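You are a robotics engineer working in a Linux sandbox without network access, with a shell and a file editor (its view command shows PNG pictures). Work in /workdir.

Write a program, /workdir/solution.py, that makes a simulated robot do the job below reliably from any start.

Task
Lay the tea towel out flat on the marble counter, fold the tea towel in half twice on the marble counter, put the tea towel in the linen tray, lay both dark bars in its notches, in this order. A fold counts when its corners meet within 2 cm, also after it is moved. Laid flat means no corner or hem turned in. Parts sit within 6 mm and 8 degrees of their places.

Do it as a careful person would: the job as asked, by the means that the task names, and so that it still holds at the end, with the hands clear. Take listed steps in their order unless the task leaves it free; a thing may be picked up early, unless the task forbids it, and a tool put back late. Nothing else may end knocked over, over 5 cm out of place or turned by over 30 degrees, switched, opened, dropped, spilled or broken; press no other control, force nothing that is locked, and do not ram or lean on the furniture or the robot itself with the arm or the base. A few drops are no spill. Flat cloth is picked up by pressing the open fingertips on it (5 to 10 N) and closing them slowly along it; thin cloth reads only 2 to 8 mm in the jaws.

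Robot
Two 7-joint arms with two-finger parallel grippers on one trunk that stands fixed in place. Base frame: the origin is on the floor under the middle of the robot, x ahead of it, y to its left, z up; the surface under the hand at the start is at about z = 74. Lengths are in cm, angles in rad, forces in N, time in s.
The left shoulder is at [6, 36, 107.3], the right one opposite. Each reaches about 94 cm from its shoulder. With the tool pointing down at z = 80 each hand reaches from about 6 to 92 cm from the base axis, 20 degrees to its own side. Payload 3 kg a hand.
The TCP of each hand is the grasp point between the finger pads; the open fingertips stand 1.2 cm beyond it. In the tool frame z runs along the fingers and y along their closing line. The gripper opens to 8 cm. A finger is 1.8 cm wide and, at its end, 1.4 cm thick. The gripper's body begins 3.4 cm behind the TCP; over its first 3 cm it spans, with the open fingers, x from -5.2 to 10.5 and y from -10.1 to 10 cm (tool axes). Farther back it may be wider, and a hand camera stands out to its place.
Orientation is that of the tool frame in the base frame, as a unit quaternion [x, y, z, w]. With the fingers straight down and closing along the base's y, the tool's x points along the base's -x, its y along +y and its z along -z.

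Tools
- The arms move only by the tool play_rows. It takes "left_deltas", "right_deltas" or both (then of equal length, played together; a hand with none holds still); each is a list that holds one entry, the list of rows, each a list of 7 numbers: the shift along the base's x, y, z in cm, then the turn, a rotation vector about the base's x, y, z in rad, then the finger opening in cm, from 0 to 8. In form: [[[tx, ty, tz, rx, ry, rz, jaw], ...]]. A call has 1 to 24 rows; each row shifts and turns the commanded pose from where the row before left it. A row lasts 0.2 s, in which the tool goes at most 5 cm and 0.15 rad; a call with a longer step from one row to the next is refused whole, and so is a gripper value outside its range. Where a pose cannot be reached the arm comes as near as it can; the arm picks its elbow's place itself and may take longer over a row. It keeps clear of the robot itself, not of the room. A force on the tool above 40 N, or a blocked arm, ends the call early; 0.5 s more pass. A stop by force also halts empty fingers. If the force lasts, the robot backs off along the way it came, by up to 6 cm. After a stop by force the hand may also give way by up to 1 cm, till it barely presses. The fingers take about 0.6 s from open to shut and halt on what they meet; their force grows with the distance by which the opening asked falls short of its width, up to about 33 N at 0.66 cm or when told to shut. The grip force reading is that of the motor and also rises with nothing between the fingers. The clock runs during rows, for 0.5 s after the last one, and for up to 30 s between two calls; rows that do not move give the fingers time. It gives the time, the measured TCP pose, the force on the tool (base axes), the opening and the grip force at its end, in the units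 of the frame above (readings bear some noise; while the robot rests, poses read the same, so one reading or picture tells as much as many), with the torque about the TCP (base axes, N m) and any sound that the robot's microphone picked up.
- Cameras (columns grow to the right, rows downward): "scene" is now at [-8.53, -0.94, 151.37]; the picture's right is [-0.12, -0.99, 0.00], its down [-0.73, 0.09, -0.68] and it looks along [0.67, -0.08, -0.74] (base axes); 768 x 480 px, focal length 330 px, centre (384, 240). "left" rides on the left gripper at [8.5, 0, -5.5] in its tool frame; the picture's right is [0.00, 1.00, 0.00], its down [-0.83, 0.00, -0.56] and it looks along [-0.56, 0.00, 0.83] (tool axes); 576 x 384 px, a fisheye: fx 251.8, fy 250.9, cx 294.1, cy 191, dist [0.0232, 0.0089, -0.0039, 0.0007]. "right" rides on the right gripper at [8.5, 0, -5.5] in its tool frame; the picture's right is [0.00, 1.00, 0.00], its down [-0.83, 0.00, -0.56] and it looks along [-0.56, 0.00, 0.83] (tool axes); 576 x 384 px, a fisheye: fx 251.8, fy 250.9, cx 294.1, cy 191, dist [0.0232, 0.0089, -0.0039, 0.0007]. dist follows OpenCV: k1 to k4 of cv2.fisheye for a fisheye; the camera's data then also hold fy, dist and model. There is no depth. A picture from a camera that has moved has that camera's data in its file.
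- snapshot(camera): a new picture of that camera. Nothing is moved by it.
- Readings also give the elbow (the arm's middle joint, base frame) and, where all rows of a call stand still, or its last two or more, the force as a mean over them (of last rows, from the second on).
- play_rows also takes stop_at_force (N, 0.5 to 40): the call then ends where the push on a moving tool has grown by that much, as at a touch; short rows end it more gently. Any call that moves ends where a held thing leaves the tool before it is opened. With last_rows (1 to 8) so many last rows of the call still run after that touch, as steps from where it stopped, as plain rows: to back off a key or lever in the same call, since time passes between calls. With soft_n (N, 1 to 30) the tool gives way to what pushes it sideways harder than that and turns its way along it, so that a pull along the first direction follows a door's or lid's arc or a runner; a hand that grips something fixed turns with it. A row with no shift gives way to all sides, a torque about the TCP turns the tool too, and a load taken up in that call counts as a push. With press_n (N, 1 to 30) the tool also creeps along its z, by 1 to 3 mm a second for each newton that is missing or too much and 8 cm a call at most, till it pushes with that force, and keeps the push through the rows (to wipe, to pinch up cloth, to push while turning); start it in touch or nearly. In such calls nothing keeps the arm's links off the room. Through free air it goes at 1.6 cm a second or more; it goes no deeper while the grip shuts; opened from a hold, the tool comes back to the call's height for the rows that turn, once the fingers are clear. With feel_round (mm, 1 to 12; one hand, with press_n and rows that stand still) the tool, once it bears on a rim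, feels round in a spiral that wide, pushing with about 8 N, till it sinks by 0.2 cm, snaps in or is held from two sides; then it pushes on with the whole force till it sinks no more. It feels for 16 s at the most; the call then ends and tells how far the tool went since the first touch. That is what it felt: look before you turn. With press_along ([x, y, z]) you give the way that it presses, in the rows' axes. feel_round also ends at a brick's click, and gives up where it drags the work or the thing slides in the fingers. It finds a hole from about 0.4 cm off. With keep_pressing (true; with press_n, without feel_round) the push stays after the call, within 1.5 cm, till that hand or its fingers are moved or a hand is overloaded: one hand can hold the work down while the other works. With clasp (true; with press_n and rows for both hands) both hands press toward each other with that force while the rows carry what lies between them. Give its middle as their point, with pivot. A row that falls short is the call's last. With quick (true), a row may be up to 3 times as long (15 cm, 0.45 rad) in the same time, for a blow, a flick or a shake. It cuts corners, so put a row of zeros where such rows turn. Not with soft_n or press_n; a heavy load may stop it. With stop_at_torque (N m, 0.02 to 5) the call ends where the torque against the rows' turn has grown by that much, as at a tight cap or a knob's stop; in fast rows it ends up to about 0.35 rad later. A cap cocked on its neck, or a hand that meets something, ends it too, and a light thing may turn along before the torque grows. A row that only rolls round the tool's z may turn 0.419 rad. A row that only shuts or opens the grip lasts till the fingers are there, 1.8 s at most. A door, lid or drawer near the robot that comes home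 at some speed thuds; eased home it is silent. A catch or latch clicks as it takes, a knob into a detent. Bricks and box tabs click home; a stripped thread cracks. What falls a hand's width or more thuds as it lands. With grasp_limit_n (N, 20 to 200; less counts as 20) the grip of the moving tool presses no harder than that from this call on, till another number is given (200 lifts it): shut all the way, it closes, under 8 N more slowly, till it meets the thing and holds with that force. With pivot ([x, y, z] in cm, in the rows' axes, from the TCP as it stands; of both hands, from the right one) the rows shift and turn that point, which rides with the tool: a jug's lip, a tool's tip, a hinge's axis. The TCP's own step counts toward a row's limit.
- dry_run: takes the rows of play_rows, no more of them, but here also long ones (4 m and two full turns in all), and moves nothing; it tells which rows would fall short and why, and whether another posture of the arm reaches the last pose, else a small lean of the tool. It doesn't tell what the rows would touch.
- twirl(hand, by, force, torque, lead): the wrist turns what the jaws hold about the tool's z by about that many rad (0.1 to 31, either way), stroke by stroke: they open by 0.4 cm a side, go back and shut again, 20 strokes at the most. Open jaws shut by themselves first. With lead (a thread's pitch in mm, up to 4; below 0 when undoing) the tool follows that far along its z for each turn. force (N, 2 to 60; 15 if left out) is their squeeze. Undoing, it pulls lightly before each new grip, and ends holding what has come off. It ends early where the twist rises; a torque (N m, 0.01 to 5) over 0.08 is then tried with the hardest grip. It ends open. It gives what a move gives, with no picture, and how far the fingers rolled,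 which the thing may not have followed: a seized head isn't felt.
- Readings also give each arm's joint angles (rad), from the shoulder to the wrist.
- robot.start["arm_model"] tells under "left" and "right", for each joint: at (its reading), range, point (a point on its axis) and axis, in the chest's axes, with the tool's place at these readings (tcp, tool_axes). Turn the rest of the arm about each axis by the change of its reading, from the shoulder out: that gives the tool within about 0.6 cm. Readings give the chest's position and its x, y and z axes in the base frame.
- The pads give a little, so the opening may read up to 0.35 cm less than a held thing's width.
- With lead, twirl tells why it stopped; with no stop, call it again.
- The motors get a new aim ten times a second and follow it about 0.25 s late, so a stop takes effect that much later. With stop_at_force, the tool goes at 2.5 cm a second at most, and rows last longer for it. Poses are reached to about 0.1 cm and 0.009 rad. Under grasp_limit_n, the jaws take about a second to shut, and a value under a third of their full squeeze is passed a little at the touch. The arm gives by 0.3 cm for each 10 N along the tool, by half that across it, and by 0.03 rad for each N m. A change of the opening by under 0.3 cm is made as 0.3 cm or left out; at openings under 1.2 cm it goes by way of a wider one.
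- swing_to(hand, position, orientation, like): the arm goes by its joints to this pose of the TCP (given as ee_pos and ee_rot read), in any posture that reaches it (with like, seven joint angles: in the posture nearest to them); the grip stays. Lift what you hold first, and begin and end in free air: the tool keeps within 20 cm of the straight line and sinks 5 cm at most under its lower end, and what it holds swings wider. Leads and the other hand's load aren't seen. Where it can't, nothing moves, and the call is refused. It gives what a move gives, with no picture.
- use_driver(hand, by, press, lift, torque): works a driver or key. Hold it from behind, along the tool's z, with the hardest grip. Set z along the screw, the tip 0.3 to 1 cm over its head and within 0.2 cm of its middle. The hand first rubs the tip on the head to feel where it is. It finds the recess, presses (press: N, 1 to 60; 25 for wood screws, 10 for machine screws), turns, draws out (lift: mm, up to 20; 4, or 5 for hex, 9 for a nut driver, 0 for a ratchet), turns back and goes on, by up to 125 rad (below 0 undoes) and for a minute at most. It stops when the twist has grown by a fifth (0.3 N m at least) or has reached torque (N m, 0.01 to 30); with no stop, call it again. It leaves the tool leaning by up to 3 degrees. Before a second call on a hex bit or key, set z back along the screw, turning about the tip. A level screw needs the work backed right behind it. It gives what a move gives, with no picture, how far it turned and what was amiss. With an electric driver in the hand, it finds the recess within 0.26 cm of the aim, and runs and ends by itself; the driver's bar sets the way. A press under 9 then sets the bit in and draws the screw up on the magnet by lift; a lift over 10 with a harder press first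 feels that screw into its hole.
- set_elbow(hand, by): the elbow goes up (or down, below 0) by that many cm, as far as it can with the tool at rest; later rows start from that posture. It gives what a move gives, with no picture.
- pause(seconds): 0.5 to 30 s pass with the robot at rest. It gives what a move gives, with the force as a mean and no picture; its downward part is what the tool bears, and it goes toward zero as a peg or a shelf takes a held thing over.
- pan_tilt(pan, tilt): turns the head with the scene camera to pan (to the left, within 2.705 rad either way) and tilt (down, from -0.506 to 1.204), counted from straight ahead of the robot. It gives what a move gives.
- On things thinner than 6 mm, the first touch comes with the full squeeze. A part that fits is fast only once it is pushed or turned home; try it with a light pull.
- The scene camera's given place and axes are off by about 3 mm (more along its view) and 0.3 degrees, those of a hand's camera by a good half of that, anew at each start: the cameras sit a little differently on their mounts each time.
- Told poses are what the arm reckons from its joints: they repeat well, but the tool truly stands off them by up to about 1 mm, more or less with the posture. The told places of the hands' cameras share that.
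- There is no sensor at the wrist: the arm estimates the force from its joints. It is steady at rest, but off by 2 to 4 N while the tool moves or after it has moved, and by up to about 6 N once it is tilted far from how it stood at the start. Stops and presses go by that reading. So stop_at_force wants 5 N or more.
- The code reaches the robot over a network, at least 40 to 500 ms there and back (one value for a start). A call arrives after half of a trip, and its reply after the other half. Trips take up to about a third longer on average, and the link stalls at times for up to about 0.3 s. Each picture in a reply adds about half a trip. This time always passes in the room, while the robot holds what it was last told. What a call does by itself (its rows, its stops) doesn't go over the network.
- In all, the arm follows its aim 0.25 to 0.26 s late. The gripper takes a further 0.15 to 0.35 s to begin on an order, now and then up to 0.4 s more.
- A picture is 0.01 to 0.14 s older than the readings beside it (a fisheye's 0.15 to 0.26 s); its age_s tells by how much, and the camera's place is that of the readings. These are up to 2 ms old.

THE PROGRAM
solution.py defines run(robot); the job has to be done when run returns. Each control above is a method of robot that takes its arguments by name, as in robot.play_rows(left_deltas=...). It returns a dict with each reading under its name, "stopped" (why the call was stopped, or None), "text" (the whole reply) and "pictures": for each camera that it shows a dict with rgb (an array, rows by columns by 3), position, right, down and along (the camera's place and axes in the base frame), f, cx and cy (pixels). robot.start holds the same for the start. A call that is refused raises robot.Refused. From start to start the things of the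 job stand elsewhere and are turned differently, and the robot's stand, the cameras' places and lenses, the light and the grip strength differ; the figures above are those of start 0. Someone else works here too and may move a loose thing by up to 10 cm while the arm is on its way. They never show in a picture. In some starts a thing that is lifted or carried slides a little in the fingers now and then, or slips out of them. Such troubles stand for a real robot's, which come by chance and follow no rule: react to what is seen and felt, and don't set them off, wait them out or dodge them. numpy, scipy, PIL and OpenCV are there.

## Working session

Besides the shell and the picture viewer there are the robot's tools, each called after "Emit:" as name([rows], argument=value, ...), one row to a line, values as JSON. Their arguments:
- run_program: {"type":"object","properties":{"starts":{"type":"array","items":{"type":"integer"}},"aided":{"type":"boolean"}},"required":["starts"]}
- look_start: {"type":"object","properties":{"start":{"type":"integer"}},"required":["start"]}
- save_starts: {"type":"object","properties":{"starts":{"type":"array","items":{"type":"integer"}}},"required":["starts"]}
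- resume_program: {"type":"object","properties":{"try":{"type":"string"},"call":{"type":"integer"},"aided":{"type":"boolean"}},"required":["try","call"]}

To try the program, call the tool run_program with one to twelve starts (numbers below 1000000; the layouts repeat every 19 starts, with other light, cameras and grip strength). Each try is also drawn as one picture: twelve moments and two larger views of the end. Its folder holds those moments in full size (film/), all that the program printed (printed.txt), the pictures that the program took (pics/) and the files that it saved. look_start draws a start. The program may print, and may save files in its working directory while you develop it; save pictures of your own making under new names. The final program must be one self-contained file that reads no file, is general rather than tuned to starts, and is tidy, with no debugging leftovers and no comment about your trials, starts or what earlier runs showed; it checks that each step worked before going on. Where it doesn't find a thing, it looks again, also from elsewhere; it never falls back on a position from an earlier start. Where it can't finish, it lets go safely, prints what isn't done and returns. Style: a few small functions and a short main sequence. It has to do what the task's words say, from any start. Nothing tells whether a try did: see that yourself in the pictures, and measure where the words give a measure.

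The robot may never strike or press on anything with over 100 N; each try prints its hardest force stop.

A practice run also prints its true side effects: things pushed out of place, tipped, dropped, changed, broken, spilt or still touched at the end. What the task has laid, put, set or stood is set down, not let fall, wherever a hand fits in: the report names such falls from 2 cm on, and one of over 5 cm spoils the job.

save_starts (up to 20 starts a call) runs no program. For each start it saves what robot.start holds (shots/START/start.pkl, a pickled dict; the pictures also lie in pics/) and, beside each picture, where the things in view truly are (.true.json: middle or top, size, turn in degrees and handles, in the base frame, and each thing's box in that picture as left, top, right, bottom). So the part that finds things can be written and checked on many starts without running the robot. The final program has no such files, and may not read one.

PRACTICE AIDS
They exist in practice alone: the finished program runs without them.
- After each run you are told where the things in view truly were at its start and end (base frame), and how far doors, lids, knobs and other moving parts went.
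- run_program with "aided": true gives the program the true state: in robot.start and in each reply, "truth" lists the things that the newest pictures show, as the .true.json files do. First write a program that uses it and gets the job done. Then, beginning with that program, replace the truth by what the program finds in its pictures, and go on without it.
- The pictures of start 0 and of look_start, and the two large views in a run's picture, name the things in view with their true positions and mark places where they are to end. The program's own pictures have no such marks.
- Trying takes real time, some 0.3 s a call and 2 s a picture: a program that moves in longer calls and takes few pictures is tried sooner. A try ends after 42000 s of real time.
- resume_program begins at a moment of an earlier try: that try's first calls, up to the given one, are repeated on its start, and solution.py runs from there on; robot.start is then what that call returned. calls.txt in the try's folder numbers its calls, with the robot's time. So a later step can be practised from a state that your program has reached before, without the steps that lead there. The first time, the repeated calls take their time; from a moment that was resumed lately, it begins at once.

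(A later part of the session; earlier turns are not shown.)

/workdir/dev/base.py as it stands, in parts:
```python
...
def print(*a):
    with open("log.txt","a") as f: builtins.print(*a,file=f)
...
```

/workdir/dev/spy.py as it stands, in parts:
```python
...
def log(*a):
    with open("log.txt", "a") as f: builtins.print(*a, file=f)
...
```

```bash
cd /workdir && for s in 106 101 102; do sed -n '/^7 /,/^19 /p' runs/043_start$s/log.txt | grep -v "^      [YB]" | cut -c1-200 | sed 's/spread>spread>spread_by_corner>//'; echo; done | head -90; for s in 11 6 7; do sed -n '/^7 /,/^14 /p' runs/042_start$s/log.txt | grep "corner\b\|corners\|grip\|fit_c" | cut -c1-160; done
```

```text
7 [6] spread>spread>overview>view>move L[52.3,9.9,107.0] F[2,1,1] o1.47
8 [0] spread>spread>overview>view>see_cloth>look left
   in_order [[47.5,26.3],[56.3,8.8],[78.2,19.8],[79.2,34.0]] sides [19.6,24.5,14.3,32.6]
   corners [([48.3, 22.5], -53, 26, 0.053), ([80.7, 31.4], 170, -112, 0.062), ([52.8, 16.5], 125, 24, 0.085), ([79.6, 20.2], -143, 92, 0.128)]
9 [11] <genexpr>>move L[49.3,21.2,87.1] F[1,1,2] o6.03
10 [0] <genexpr>>look left
   corners [([52.9, 16.0], 123, 6, 0.09), ([82.0, 31.0], 165, -102, 0.092), ([48.3, 22.7], 23, -55, 0.095)]
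11 [16] <genexpr>>pinch>touch_down>move L[49.6,21.5,80.5] F[1,1,3] o4.83
12 [18] <genexpr>>pinch>touch_down>feel L[49.7,21.5,76.2] F[0,0,1] o4.83
13 [21] <genexpr>>pinch>press L[51.0,22.4,75.4] F[1,0,8] o1.34
      T [[49.0,22.9,74.1],[63.2,17.3,74.1],[74.0,31.6,74.1],[65.2,24.5,80.2]] 0.22 80.4
14 [22] <genexpr>>pinch>grip L[51.0,22.5,75.4] F[2,0,6] o0.0
      T [[48.8,22.7,74.1],[63.2,17.3,74.1],[74.0,31.6,74.1],[65.2,24.6,80.2]] 0.22 80.4
15 [24] <genexpr>>pinch>touch_down>move L[49.8,21.9,80.2] F[1,-1,1] o5.67
      T [[48.4,22.5,74.1],[63.2,17.3,74.1],[74.0,31.6,74.1],[65.2,24.6,80.2]] 0.22 80.4
16 [26] <genexpr>>pinch>touch_down>feel L[49.9,21.8,76.2] F[1,0,2] o5.67
      T [[48.5,22.7,74.1],[63.2,17.3,74.1],[74.0,31.6,74.1],[65.0,24.4,80.0]] 0.22 80.3
17 [29] <genexpr>>pinch>press L[51.7,23.0,75.5] F[0,0,7] o1.41
      T [[49.0,22.8,74.1],[63.2,17.3,74.1],[74.0,31.6,74.1],[65.0,24.4,79.9]] 0.22 80.2
18 [30] <genexpr>>pinch>grip L[51.8,23.0,75.5] F[1,1,8] o0.0
      T [[48.4,22.3,74.1],[63.1,17.3,74.1],[74.0,31.6,74.1],[64.8,24.2,79.7]] 0.22 80.2
19 [31] <genexpr>>pinch>touch_down>move L[50.2,22.0,80.3] F[0,1,2] o6.64

7 [6] spread>spread>overview>view>move L[52.8,10.0,106.9] F[1,2,0] o1.47
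8 [0] spread>spread>overview>view>see_cloth>look left
   in_order [[42.4,20.2],[46.6,13.5],[69.4,9.9],[73.0,28.4]] sides [7.9,23.1,18.8,31.6]
   corners [([49.7, 9.0], 21, 130, 0.061), ([73.1, 27.8], 178, -101, 0.084), ([55.2, 24.6], -118, 10, 0.09), ([44.8, 14.9], -52, 27, 0.09), ([65.9, 7.2], 127, 60, 0.13)]
9 [10] <genexpr>>move L[51.3,9.7,87.0] F[0,0,0] o6.03
10 [0] <genexpr>>look left
   corners [([43.6, 14.6], 26, -51, 0.092), ([74.0, 28.6], -98, -172, 0.095), ([49.6, 9.1], 129, 27, 0.105)]
11 [14] <genexpr>>pinch>touch_down>move L[50.9,10.2,80.5] F[-2,2,2] o4.83
12 [16] <genexpr>>pinch>touch_down>feel L[50.9,10.3,76.2] F[0,-1,1] o4.83
      T [[44.8,14.9,74.1],[59.5,10.9,74.2],[68.0,27.4,74.1],[58.7,15.3,80.3]] 0.2 80.5
13 [19] <genexpr>>pinch>press L[50.3,11.6,75.4] F[1,0,7] o1.2
      T [[44.9,14.5,74.1],[59.5,10.9,74.2],[68.0,27.4,74.1],[58.6,15.3,80.3]] 0.2 80.5
14 [20] <genexpr>>pinch>grip L[50.3,11.6,75.5] F[2,0,10] o0.24
      T [[44.9,14.8,74.6],[59.5,10.9,74.2],[68.0,27.4,74.1],[58.5,15.3,80.1]] 0.2 80.4
15 [26] trail>move L[53.6,-5.5,137.6] F[1,0,-1] o0.24 R[50.8,-36.0,104.0] F[0,1,0] o8.01
      T [[54.2,-2.6,130.7],[47.7,-5.2,103.6],[55.8,-13.0,92.1],[56.8,-6.4,107.5]] 0.1 138.7
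16 [27] trail>move L[53.6,-20.6,135.6] F[0,1,0] o0.24 R[50.8,-36.0,104.1] F[-2,1,1] o8.01
      T [[54.7,-18.8,128.7],[51.5,-17.1,102.7],[58.0,-28.0,90.1],[58.0,-23.5,106.4]] 0.09 137.1
17 [29] trail>rest
      T [[54.7,-18.6,128.8],[54.9,-17.6,102.4],[56.3,-26.0,89.1],[56.6,-21.3,106.2]] 0.08 137.1
18 [34] trail>move L[53.7,33.3,101.0] F[1,1,1] o0.24
      T [[53.9,37.1,94.5],[55.9,27.6,74.1],[54.0,9.7,74.1],[54.2,30.4,74.2]] 0.23 101.9
19 [37] take_tail>view>move R[51.8,-8.8,102.0] F[-3,2,1] o1.47

7 [8] spread>spread>overview>view>move L[42.4,10.0,107.1] F[0,0,1] o1.5
8 [0] spread>spread>overview>view>see_cloth>look left
   in_order [[39.6,22.2],[57.7,7.7],[72.4,15.6],[63.6,31.1]] sides [23.1,16.7,17.8,25.6]
   corners [([41.5, 23.9], -72, 5, 0.06), ([73.7, 18.2], -136, 149, 0.075), ([43.8, 16.6], 106, 9, 0.101), ([66.1, 31.2], -177, -86, 0.114)]
9 [14] <genexpr>>move L[42.0,22.3,86.9] F[-1,0,3] o6.01
10 [0] <genexpr>>look left
   corners [([41.2, 24.1], 1, -77, 0.058), ([43.8, 16.1], -18, 109, 0.098), ([74.5, 17.1], -140, 141, 0.099), ([63.9, 31.3], -159, -21, 0.106), ([49.0, 27.8], -107, -21, 0.138)]
11 [18] <genexpr>>pinch>touch_down>move L[42.0,22.6,80.5] F[-1,1,1] o4.82
12 [20] <genexpr>>pinch>touch_down>feel L[42.0,22.5,76.1] F[0,0,2] o4.82
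13 [23] <genexpr>>pinch>press L[43.7,22.9,75.4] F[-2,1,11] o1.43
      T [[41.8,24.0,74.0],[53.5,14.0,74.1],[69.8,21.6,74.1],[63.1,31.1,74.1]] 0.24 80.8
14 [25] <genexpr>>pinch>grip L[43.7,22.9,75.4] F[0,1,5] o0.0
      T [[42.1,24.1,74.1],[53.5,14.0,74.1],[69.8,21.6,74.1],[63.1,31.1,74.1]] 0.24 80.8
15 [26] <genexpr>>pinch>touch_down>move L[42.3,22.7,80.2] F[-1,1,1] o5.68
      T [[41.3,23.7,74.1],[53.5,14.0,74.1],[69.8,21.6,74.1],[63.1,31.1,74.1]] 0.25 80.8
16 [28] <genexpr>>pinch>touch_down>feel L[42.5,22.7,76.2] F[0,0,0] o5.68
      T [[41.4,23.7,74.1],[53.5,14.0,74.1],[69.8,21.6,74.1],[63.1,31.1,74.1]] 0.25 80.8
17 [32] <genexpr>>pinch>press L[44.7,23.2,75.4] F[-1,0,8] o1.21
      T [[44.0,24.3,74.1],[53.5,14.0,74.1],[69.8,21.6,74.1],[63.2,31.2,74.1]] 0.24 80.8
18 [38] <genexpr>>pinch>grip L[44.7,23.2,75.4] F[0,0,8] o0.73
      T [[44.2,24.3,74.1],[53.5,14.0,74.1],[69.8,21.6,74.1],[63.2,31.2,74.1]] 0.24 80.8
19 [39] trail>move L[44.0,23.3,89.5] F[2,1,2] o0.0 R[40.5,-36.0,104.0] F[0,0,-1] o8.01 STOP stopped in row 4 (left hand): the held thing left the tool; the comman

   corners [([48.2, 22.6], -53, (0, 1), 0.05), ([80.2, 31.5], 171, (0, 0), 0.059), ([52.6, 16.6], 124, (0, 1), 0.085), ([77.5, 19.2], -155, (1, 0), 0.138)]
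9 [13] spread>spread_by_corner>move L[49.2,21.3,87.1] F[-1,0,1] o5.96
10 [0] spread>spread_by_corner>look left
   fit_corner [48.4,22.8] -54 (0, 1) 0.094
11 [15] spread>spread_by_corner>pinch>touch_down>move L[49.8,21.6,80.5] F[-1,-1,2] o4.76
12 [18] spread>spread_by_corner>pinch>touch_down>feel L[49.6,21.6,76.1] F[0,0,1] o4.76
13 [20] spread>spread_by_corner>pinch>press L[51.1,22.6,75.4] F[-2,-1,7] o1.28
14 [22] spread>spread_by_corner>pinch>grip L[51.1,22.6,75.4] F[0,0,5] o0.14
   corners [([49.4, 9.2], 22, (1, 0), 0.062), ([54.8, 24.9], -117, (0, 0), 0.09), ([44.4, 15.1], -51, (0, 1), 0.09), ([65.3, 7.9], 52, (0, 0), 0.124), ([65.6, 2
9 [10] spread>spread_by_corner>move L[51.0,9.8,87.0] F[-1,1,0] o5.97
10 [0] spread>spread_by_corner>look left
   fit_corner [49.6,9.2] 27 (1, 0) 0.116
11 [11] spread>spread_by_corner>pinch>touch_down>move L[50.8,10.2,80.5] F[-3,0,1] o4.78
12 [13] spread>spread_by_corner>pinch>touch_down>feel L[50.9,10.2,76.3] F[-3,0,2] o4.78
13 [16] spread>spread_by_corner>pinch>press L[50.4,11.7,75.5] F[-1,-3,7] o1.32
14 [22] spread>spread_by_corner>pinch>grip L[50.3,11.8,75.5] F[-2,-1,7] o0.46
   corners [([41.4, 24.2], -72, (0, 1), 0.061), ([74.1, 18.5], -139, (0, 0), 0.072), ([43.8, 16.9], 107, (0, 1), 0.102), ([66.2, 31.8], -175, (0, 0), 0.117)]
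9 [11] spread>spread_by_corner>move L[41.9,22.7,87.0] F[1,0,0] o6.02
10 [0] spread>spread_by_corner>look left
   fit_corner [41.6,24.3] -75 (0, 1) 0.065
11 [12] spread>spread_by_corner>pinch>touch_down>move L[42.4,22.7,80.4] F[0,-1,1] o4.81
12 [15] spread>spread_by_corner>pinch>touch_down>feel L[42.4,22.8,76.3] F[0,-1,1] o4.81
13 [18] spread>spread_by_corner>pinch>press L[44.0,23.2,75.4] F[-3,-2,7] o1.32
14 [19] spread>spread_by_corner>pinch>grip L[44.2,23.2,75.4] F[-2,-1,9] o0.24
```

```bash
cd /workdir && df -h . | tail -1; sed -n '/^215 /,/^222 /p' runs/043_start102/log.txt | grep -v "^      [YB]" | cut -c1-200 | sed 's/spread>spread>//'; echo; sed -n '/^77 /,/^132 /p' runs/043_start100/log.txt | grep -v "^      [YB]" | grep -A1 "look\|trail>move\|release>grip\|slip_off \|pinch>grip\|lay_flat>rest" | grep -v "^--" | cut -c1-210 | sed 's/spread>spread>//'
```

```text
/dev/vda        252G  1.7G   80G   3% /
215 [0] overview>view>see_cloth>look left
   in_order [[37.2,29.8],[35.1,-11.5],[70.0,-15.4],[69.6,29.8]] sides [41.4,35.1,45.2,32.4]
   fit_sheet U 3.82 std 0.082 flaw 0.47 tips [1.2,0.4,-0.0,0.4] sides [41.2,34.9,44.1,34.0] quad [[36.0,29.6],[35.0,-11.6],[69.8,-14.8],[70.0,29.3]]
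216 [564] spread_by_hem>move L[36.1,27.9,87.1] F[0,0,1] o5.96 R[34.9,-9.9,86.9] F[-1,-2,0] o5.98
217 [0] spread_by_hem>look left
   corners [([36.3, 29.6], 6, -92, 0.125), ([46.5, 11.5], 115, -14, 0.125)]
   corners [([69.7, 30.1], -86, 178, 0.058), ([35.0, -11.6], -6, 85, 0.083), ([69.7, -15.1], 86, 177, 0.084), ([36.9, 30.8], -107, -11, 0.09)]
218 [573] spread_by_corner><genexpr>>move L[36.4,13.5,87.4] F[-1,0,1] o5.96
** Spreading the towel again: the left hand did not get where it was sent
219 [574] put_down>release>grip L[36.3,13.5,87.4] F[-2,0,1] o3.96 R[34.9,-9.9,86.9] F[0,0,1] o3.98
220 [575] put_down>release>rise>move L[38.0,13.6,88.1] F[-1,1,1] o3.96 R[38.0,-9.9,88.0] F[-1,-1,0] o3.98
221 [578] overview>move R[40.4,-36.0,104.1] F[-1,-1,-1] o3.98
222 [580] overview>view>move L[42.4,10.0,107.0] F[1,0,2] o1.45

77 [223] spread_by_corner>pinch_mate>pinch>grip R[57.9,-4.9,75.5] F[-1,-2,7] o0.85
78 [225] spread_by_corner>lay_flat>rise>move L[63.0,37.6,84.0] F[0,0,0] o0.27 R[57.7,-5.0,83.5] F[-1,-2,-1] o0.29
82 [235] spread_by_corner>lay_flat>rest
      T [[82.9,29.5,111.0],[85.2,-9.4,97.8],[79.3,-20.1,94.9],[85.2,18.6,78.6]] 0.16 111.1
85 [242] spread_by_corner>lay_flat>let_down>slip_off L[43.6,28.7,76.2] F[2,1,0] o1.36 R[43.5,-12.7,76.2] F[-1,-2,-1] o1.39
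      T [[45.8,30.6,75.3],[55.0,-7.7,74.9],[58.8,-14.2,74.4],[77.2,18.2,75.8]] 0.66 76.9
89 [0] overview>view>see_cloth>look left
   corners [([78.9, 18.2], -112, 156, 0.044), ([45.7, 31.3], -29, -82, 0.113), ([65.2, -18.7], 180, 70, 0.118), ([60.2, -21.2], 64, 142, 0.136)]
96 [0] spread_by_corner><genexpr>>look left
   corners [([78.2, 18.7], 156, -113, 0.086), ([66.4, 4.6], 151, -114, 0.114)]
99 [0] shake_out>overview>view>see_cloth>look left
100 [279] shake_out>move L[59.5,-5.2,100.1] F[0,1,1] o1.48 R[55.4,-36.0,104.0] F[-2,0,-1] o1.39
104 [293] shake_out>pinch>grip L[59.5,-5.2,75.4] F[-1,0,8] o0.22
      T [[48.1,28.7,74.9],[53.9,-8.3,75.3],[58.7,-13.4,74.6],[77.5,16.2,75.8]] 0.61 77.1
106 [302] shake_out>trail>move L[58.6,-18.1,136.0] F[-1,1,0] o0.22 R[55.6,-36.0,104.0] F[-1,-1,-3] o1.39
      T [[62.2,-23.5,99.5],[60.0,-11.4,111.6],[53.4,-20.5,121.6],[59.9,-21.8,106.5]] 0.09 136.4
108 [310] shake_out>trail>move L[58.5,31.7,85.3] F[0,0,2] o0.22
      T [[58.1,4.0,74.2],[60.6,23.3,74.1],[52.7,28.2,74.2],[56.5,8.7,74.1]] 0.21 85.4
109 [311] shake_out>trail>move L[58.5,35.9,81.1] F[0,0,0] o0.22
      T [[56.5,5.6,74.2],[60.6,23.8,74.1],[52.2,28.3,74.1],[55.9,9.6,74.1]] 0.23 81.2
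110 [312] shake_out>put_down>release>grip L[58.5,35.9,81.1] F[0,-1,0] o4.02 R[55.6,-36.0,104.0] F[-1,-2,-2] o3.99
      T [[56.5,5.6,74.1],[60.6,23.8,74.1],[52.2,28.3,74.1],[55.9,9.6,74.1]] 0.23 80.9
114 [0] overview>view>see_cloth>look left
   in_order [[51.8,39.1],[53.5,3.8],[65.0,9.6],[65.9,41.2]] sides [35.3,12.9,31.6,14.2]
116 [0] spread_by_corner><genexpr>>look left
   corners [([50.5, 11.8], -35, 67, 0.102), ([49.9, 31.5], -76, 38, 0.122), ([49.0, 24.7], -22, 56, 0.127), ([61.0, 39.2], -169, -53, 0.13)]
118 [0] spread_by_corner><genexpr>>look left
   corners [([59.1, 4.6], 55, 123, 0.125), ([49.4, 12.0], -45, 65, 0.133), ([65.9, 13.9], 112, -124, 0.137)]
121 [0] shake_out>overview>view>see_cloth>look left
122 [342] shake_out>move L[57.9,17.4,100.0] F[-1,0,1] o1.5 R[55.5,-36.1,104.0] F[-2,-1,-3] o3.99
126 [358] shake_out>pinch>grip L[58.0,17.5,75.6] F[0,-2,9] o0.83
      T [[55.0,7.1,74.4],[60.6,23.1,74.1],[52.2,27.9,74.1],[56.6,11.3,74.1]] 0.22 80.1
128 [368] shake_out>trail>move L[58.5,-18.2,136.0] F[-1,1,1] o0.27 R[55.5,-36.0,104.0] F[-1,1,-3] o3.99
      T [[59.8,-14.4,121.4],[56.4,-21.5,102.5],[64.3,-28.3,105.7],[55.7,-18.4,129.4]] 0.08 137.6
130 [375] shake_out>trail>move L[58.5,31.7,85.3] F[1,1,1] o0.27
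      T [[61.6,36.1,74.8],[53.6,14.5,76.0],[62.2,6.2,76.2],[54.6,33.8,79.3]] 0.21 86.2
131 [376] shake_out>trail>move L[58.5,36.0,81.0] F[0,-1,1] o0.27
      T [[62.0,36.3,74.1],[53.7,16.7,76.2],[62.1,8.5,76.4],[54.1,37.9,75.8]] 0.23 81.9
132 [378] shake_out>put_down>release>grip L[58.5,35.9,81.0] F[0,-1,1] o3.98 R[55.5,-36.0,104.0] F[-2,-1,-3] o3.99
```

```bash
cd /workdir && cat > dev/fq.py <<'E'
import sys,glob,re,numpy as np
# corners relative to the first, after each step from the first fold on
for d in sorted(glob.glob(f'runs/{int(sys.argv[1]):03d}_start*')):
    if len(sys.argv)>2 and d.split('start')[1] not in sys.argv[2:]: continue
    L=open(d+'/log.txt').read().split('\n'); T=None; order=None
    for i,l in enumerate(L):
        if l.startswith('      T'): T=np.array(eval(l.split()[1]))
        if not l[:1].isdigit(): continue
        H=np.array(eval(L[i+1].split()[1])) if L[i+1].startswith('      T') else T
        w=l.split()[2]
        if w.endswith('fold_once>move') and 'fold_once' not in last:
            c=H[:,:2]-H[:,:2].mean(0); order=[np.argmax(c@v) for v in ((-1,1),(1,1),(-1,-1),(1,-1))]; print(d[14:],'NL FL NR FR',H[order].tolist())
        if order and re.search(r'fold_once>release>rise|fold_end>release>rise|fold_end>pinch>grip|slide_to_edge>rise|take_corners>grip|end_lay>(feel|grip|rise|release>rise)|check_stowed>view>see|pat>rise',w):
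            P=H[order]; D=P[:,None]-P
            if 'once' in w or 'pinch' in w: print('  ',l.split()[0],w.split('>')[-3:][0],'near-far L',D[0,1].round(1).tolist(),'R',D[2,3].round(1).tolist(),re.findall(r'[LR]\[[^]]*\]',l))
            else: print('  ',l.split()[0],'>'.join(w.split('>')[-3:]),P[0].tolist(),'FL NR FR',(P[1:]-P[0]).round(1).tolist(),f'h {np.linalg.norm(D[...,:2],axis=2).max():.1f} 3d {np.linalg.norm(D,axis=2).max():.1f}')
        last=w
E
python dev/fq.py 43 | sed 's/, /,/g'; python dev/fq.py 42 | sed 's/, /,/g' | grep -v "slide\|take_c\|stowed"
```

```text
101 NL FL NR FR [[46.7,30.2,74.1],[79.3,29.0,74.4],[44.5,-14.1,74.8],[79.1,-16.0,74.1]]
   196 release near-far L [-0.7,0.6,0.0] R [-0.8,1.6,0.6] ['L[61.7,28.0,88.0]','R[61.8,-12.0,88.0]']
   203 fold_end near-far L [-0.6,0.7,0.0] R [-1.4,1.4,0.8] ['L[54.6,-12.3,75.5]']
   207 release>rise>move [45.5,30.6,74.1] FL NR FR [[0.9,-0.7,0.0],[1.3,-0.2,1.1],[2.3,0.1,1.4]] h 2.3 3d 2.7
   213 slide_to_edge>rise>move [36.8,-0.8,72.9] FL NR FR [[0.9,0.1,0.3],[0.6,0.7,1.9],[0.9,1.4,2.3]] h 1.7 3d 2.8
   221 take_corners>grip [36.9,-1.0,76.2] FL NR FR [[1.1,0.3,-0.7],[1.3,1.0,0.5],[1.1,1.7,-0.2]] h 2.0 3d 2.0
   227 lay_in_tray>end_lay>feel [60.0,-59.5,83.4] FL NR FR [[0.1,0.6,-1.2],[0.4,1.8,-0.5],[-0.5,1.8,-0.9]] h 1.9 3d 2.1
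   228 lay_in_tray>end_lay>grip [57.3,-62.1,75.0] FL NR FR [[0.4,0.0,-0.1],[0.4,1.6,1.4],[0.4,2.1,1.1]] h 2.1 3d 2.4
   229 end_lay>rise>move [57.3,-62.1,75.0] FL NR FR [[0.4,0.0,-0.1],[0.4,1.6,1.4],[0.4,2.1,1.1]] h 2.1 3d 2.4
   233 view>see_cloth>look [57.3,-62.1,75.0] FL NR FR [[0.4,0.0,-0.1],[0.4,1.6,1.4],[0.4,2.1,1.1]] h 2.1 3d 2.4
103 NL FL NR FR [[42.1,35.9,74.1],[76.2,34.5,74.1],[41.2,-9.1,74.3],[75.4,-10.7,75.0]]
   105 release near-far L [-0.2,0.5,0.1] R [-0.5,0.7,0.2] ['L[61.6,33.2,88.0]','R[61.5,-6.8,87.9]']
   112 fold_end near-far L [-0.2,0.5,0.1] R [-0.8,0.6,0.1] ['L[54.2,-7.1,75.4]']
   116 release>rise>move [45.9,35.7,74.2] FL NR FR [[0.2,-0.5,-0.1],[-0.1,0.2,1.5],[0.7,-0.3,2.3]] h 0.9 3d 2.5
   122 slide_to_edge>rise>move [36.7,10.7,70.7] FL NR FR [[0.8,-0.3,-0.1],[-1.4,0.1,1.2],[-1.3,-0.2,4.5]] h 2.2 3d 5.1
   128 slide_to_edge>rise>move [37.2,4.5,73.5] FL NR FR [[0.5,-0.1,0.0],[-0.4,0.0,1.7],[0.5,0.1,2.7]] h 0.9 3d 2.7
   136 take_corners>grip [37.5,4.4,75.9] FL NR FR [[0.5,-0.1,-0.3],[-0.4,-0.1,0.3],[0.1,0.4,0.3]] h 0.9 3d 1.1
   142 lay_in_tray>end_lay>feel [59.1,-48.7,81.2] FL NR FR [[0.2,-0.1,-0.6],[0.0,-0.1,0.4],[0.0,0.5,0.0]] h 0.6 3d 1.0
   143 lay_in_tray>end_lay>grip [58.5,-49.5,79.1] FL NR FR [[0.0,0.0,-0.6],[0.3,-0.1,0.6],[0.5,0.5,0.5]] h 0.7 3d 1.3
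   144 end_lay>rise>move [56.6,-50.5,75.0] FL NR FR [[0.2,0.2,-0.1],[0.0,0.0,0.9],[0.2,0.6,1.1]] h 0.6 3d 1.3
   148 view>see_cloth>look [56.6,-50.5,75.0] FL NR FR [[0.2,0.2,-0.1],[0.0,0.0,0.9],[0.2,0.6,1.1]] h 0.6 3d 1.3
11 NL FL NR FR [[41.6,30.4,74.5],[72.8,27.6,74.1],[41.2,-14.5,74.5],[76.5,-15.0,74.4]]
   85 release near-far L [-2.5,1.6,0.5] R [-1.1,1.0,0.2] ['L[60.9,28.1,88.0]','R[61.0,-12.1,88.0]']
   92 fold_end near-far L [-2.6,1.5,0.5] R [-1.1,0.7,0.2] ['L[53.4,-12.2,75.4]']
   96 release>rise>move [44.9,30.8,74.3] FL NR FR [[2.4,-1.6,-0.1],[-0.2,0.1,1.0],[0.8,0.1,1.4]] h 3.1 3d 3.3
   134 view>see_cloth>look [81.1,-61.3,76.0] FL NR FR [[-2.1,2.3,0.2],[0.6,-0.6,-0.2],[0.3,-0.4,-1.1]] h 4.0 3d 4.0
2 NL FL NR FR [[42.1,34.7,74.1],[77.0,33.6,74.2],[41.4,-10.5,74.1],[76.6,-11.6,75.0]]
   85 release near-far L [-1.2,0.7,0.0] R [-0.8,0.7,-0.1] ['L[61.5,32.6,87.9]','R[61.5,-7.5,88.1]']
   92 fold_end near-far L [-1.2,0.7,0.0] R [-1.2,0.6,0.0] ['L[53.8,-7.5,75.4]']
   96 release>rise>move [45.1,35.4,74.1] FL NR FR [[1.4,-0.7,0.0],[0.8,0.7,1.3],[1.8,0.2,1.8]] h 1.8 3d 2.6
   122 view>see_cloth>look [79.3,-50.2,76.3] FL NR FR [[-0.3,1.2,-0.3],[1.1,-0.1,-1.3],[1.2,0.5,-1.4]] h 1.9 3d 2.2
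4 NL FL NR FR [[38.6,35.0,74.0],[73.6,37.1,74.1],[42.0,-9.7,74.1],[77.2,-8.1,74.1]]
   91 release near-far L [-1.0,0.7,0.6] R [-0.4,0.6,-0.1] ['L[61.5,33.3,88.0]','R[61.4,-6.8,88.0]']
   98 fold_end near-far L [-1.0,0.7,0.6] R [-0.8,0.6,0.0] ['L[53.8,-7.0,75.3]']
   102 release>rise>move [45.6,36.4,74.5] FL NR FR [[1.0,-0.7,-0.4],[0.2,-0.1,1.2],[0.9,-0.1,0.7]] h 1.2 3d 1.9
   134 view>see_cloth>look [81.5,-51.2,77.5] FL NR FR [[-1.1,1.4,-0.7],[0.3,-0.8,-0.3],[0.3,-0.7,-2.0]] h 2.6 3d 2.8
```

```bash
cd /workdir && cat > dev/lays.py <<'E'
import sys,glob,re,numpy as np
# every lay: what was held, how the far corners hung, how it lay
for run in sys.argv[1:]:
  for d in sorted(glob.glob(f'runs/{int(run):03d}_start*')):
    L=open(d+'/log.txt').read().split('\n'); T=None; held={}; pend=None; v=''
    for i,l in enumerate(L):
        if l.startswith('      T'): T=np.array(eval(l.split()[1])); op=l.split()[2:4]
        if l.startswith('   variant'): v=l.split()[1]
        if not l[:1].isdigit(): continue
        H=T
        if L[i+1].startswith('      T'): H=np.array(eval(L[i+1].split()[1])); op=L[i+1].split()[2:4]
        w=l.split()[2]
        if 'lay_flat>rest' in w: pend=f'hang z {sorted(H[:,2].round().astype(int).tolist())}'
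        if 'lay_flat>feel' in w:
            ab=[(np.array(eval(x)),o) for x,o in re.findall(r' [LR](\[[^]]*\]) F\S+ o([\d.]+)',l)]
            ks=[np.linalg.norm(H-a,axis=1).argmin() for a,o in ab]
            desc=' '.join(f'c{k}{(H[k]-a).round(1).tolist()}o{o}' for k,(a,o) in zip(ks,ab))+f' span {ab[0][0][1]-ab[1][0][1]:.1f}'
        if pend and w.endswith('see_cloth>look'):
            q=H[[ks[0],ks[1],3-ks[1],3-ks[0]]]; u=[x.split()[2] for x in L[i+1:i+4] if x.startswith('   fit_sheet')]
            print(d[6:8]+'.'+d[14:]+'.'+l.split()[0],v,desc,pend,'|',*op,np.linalg.norm(q-np.roll(q,-1,0),axis=1).round(1).tolist(),q[:2,2].tolist(),*u); pend=None
E
python dev/lays.py 42 43 | sed 's/, /,/g'
```

```text
42.0.49  c0[0.0,1.5,-1.4]o0.23 c1[-0.1,-1.5,-1.3]o0.25 span 41.2 hang z [77,77,109,109] | 0.97 75.6 [44.5,34.7,44.9,33.3] [74.1,74.2]
42.1.134  c1[0.8,-3.0,-1.6]o0.25 c0[0.1,-1.3,0.3]o0.16 span 38.5 hang z [80,82,109,111] | 0.86 78.0 [37.5,30.9,41.7,28.0] [77.1,75.0]
42.10.49  c0[0.0,1.0,-0.5]o0.24 c1[-1.0,-0.7,-2.3]o0.24 span 41.1 hang z [77,79,108,110] | 0.96 75.5 [43.2,34.2,44.6,33.1] [74.1,74.3]
42.10.117  c3[-0.1,1.5,-1.4]o0.22 c2[0.0,-1.4,-1.4]o0.22 span 40.0 hang z [77,103,109,109] | 0.51 76.2 [41.5,30.3,32.3,34.5] [74.1,74.1]
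42.10.160  c3[0.0,1.5,-0.7]o0.26 c2[0.0,-0.7,0.1]o0.19 span 41.2 hang z [81,97,110,110] | 0.42 77.7 [42.2,30.8,23.1,29.2] [75.4,74.9]
42.11.49  c0[-0.3,1.5,-3.3]o0.14 c1[0.0,-0.1,0.3]o0.21 span 41.1 hang z [76,79,107,111] | 0.98 75.2 [44.2,35.0,42.8,31.3] [74.5,74.8]
42.13.49  c0[-0.2,1.0,-0.7]o0.22 c1[0.0,-0.6,0.1]o0.18 span 41.1 hang z [76,78,110,110] | 0.95 75.8 [43.7,32.7,43.7,32.4] [74.1,74.6]
42.13.115  c3[0.0,1.7,-1.3]o0.22 c2[0.0,-1.2,-1.3]o0.22 span 40.8 hang z [77,102,109,109] | 0.51 76.7 [41.6,30.0,32.4,33.1] [74.1,74.1]
42.14.49  c0[-0.1,1.5,-1.3]o0.22 c1[-0.1,-1.2,-1.1]o0.26 span 41.2 hang z [77,77,109,109] | 0.98 75.1 [44.1,34.5,44.7,34.6] [74.1,74.0]
42.14.92  c0[-0.1,1.3,-0.9]o0.22 c1[0.0,-1.8,-1.1]o0.26 span 41.2 hang z [77,80,109,110] | 0.93 76.6 [44.6,33.5,45.1,31.7] [74.2,74.1]
42.15.104  c3[0.0,0.8,-1.3]o0.24 c2[0.0,-2.0,-1.2]o0.24 span 41.0 hang z [91,92,109,109] | 0.39 77.5 [42.2,17.8,24.2,29.1] [76.6,74.1]
42.2.49  c0[0.0,1.7,-1.3]o0.25 c1[0.0,-1.4,-1.3]o0.25 span 41.2 hang z [77,77,109,109] | 0.98 75.1 [44.4,34.8,45.0,35.0] [74.1,74.1]
42.4.55  c0[-0.2,2.0,-0.3]o0.32 c1[0.0,-1.4,-1.4]o0.26 span 41.2 hang z [76,77,109,110] | 0.98 75.0 [44.1,34.7,45.1,34.8] [74.2,74.1]
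42.6.183  c1[0.1,0.0,-0.1]o0.22 c0[0.1,-1.5,-0.7]o0.22 span 40.9 hang z [82,97,110,110] | 0.39 77.4 [43.8,27.9,23.2,29.6] [75.7,75.0]
42.9.68  c0[-0.1,0.9,-0.9]o0.27 c1[0.0,-1.6,-1.3]o0.27 span 41.4 hang z [76,77,109,110] | 0.9 74.8 [44.3,31.6,45.1,31.1] [69.6,70.6]
43.100.89 A c0[0.0,1.0,0.3]o0.25 c1[1.2,3.0,-13.0]o0.29 span 41.2 hang z [79,95,98,111] | 0.66 76.9 [39.4,7.5,37.3,33.7] [75.3,74.9]
43.101.131 B c2[-0.1,2.1,-1.1]o0.24 c3[-0.1,-1.8,-1.4]o0.12 span 41.1 hang z [77,77,109,109] | 0.97 75.0 [44.3,34.4,44.8,34.6] [74.1,74.2] 1.07
43.101.149 C c2[0.0,2.3,-1.3]o0.24 c3[0.0,-0.7,-0.1]o0.24 span 41.3 hang z [76,77,109,110] | 0.99 75.2 [44.4,34.6,45.0,34.6] [74.1,74.5] 0.93
43.101.167 D c2[-0.1,2.0,-1.2]o0.24 c3[-0.1,-1.1,-0.2]o0.24 span 41.3 hang z [77,77,109,110] | 0.98 75.7 [44.2,34.6,44.9,33.0] [74.1,75.1] 1.63
43.101.186 A c2[-0.1,2.1,-1.4]o0.24 c3[-0.1,-1.0,0.1]o0.24 span 41.2 hang z [77,77,109,111] | 0.97 75.5 [44.4,34.7,45.0,32.6] [74.1,74.8] 0.93
43.102.215 C c0[0.2,0.0,-3.9]o0.2 c1[0.0,-1.6,-1.2]o0.24 span 41.2 hang z [77,77,107,109] | 0.92 76.8 [40.8,34.5,44.1,31.4] [74.1,74.1] 3.82
43.103.52 D c0[-0.1,1.1,-1.3]o0.19 c1[-0.1,-1.9,-1.2]o0.29 span 41.1 hang z [77,77,109,109] | 0.97 75.5 [44.8,33.9,45.2,34.1] [74.2,74.4] 1.10
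43.105.178 B c0[-0.1,1.3,-1.9]o0.2 c1[0.0,-1.2,-0.1]o0.22 span 41.2 hang z [76,78,109,110] | 0.96 75.3 [43.9,33.7,45.2,34.7] [74.2,74.6] 1.98
43.105.206 C c0[0.0,1.5,-1.2]o0.24 c1[-0.2,-1.1,0.0]o0.71 span 41.0 hang z [76,77,109,110] | 1.0 75.1 [44.2,34.7,45.2,35.4] [74.1,74.5] 1.50
43.105.229 D c0[-0.1,1.8,-1.2]o0.22 c1[-0.1,-1.2,-0.5]o0.24 span 41.1 hang z [76,77,109,110] | 0.99 75.2 [44.1,34.4,45.2,34.9] [74.2,74.7] 1.48
43.106.73 C c0[-0.7,1.2,-3.2]o0.21 c1[0.0,-1.5,-1.3]o0.25 span 41.2 hang z [77,80,107,109] | 0.94 76.8 [43.7,35.1,44.8,29.1] [74.1,74.2] 8.26
```

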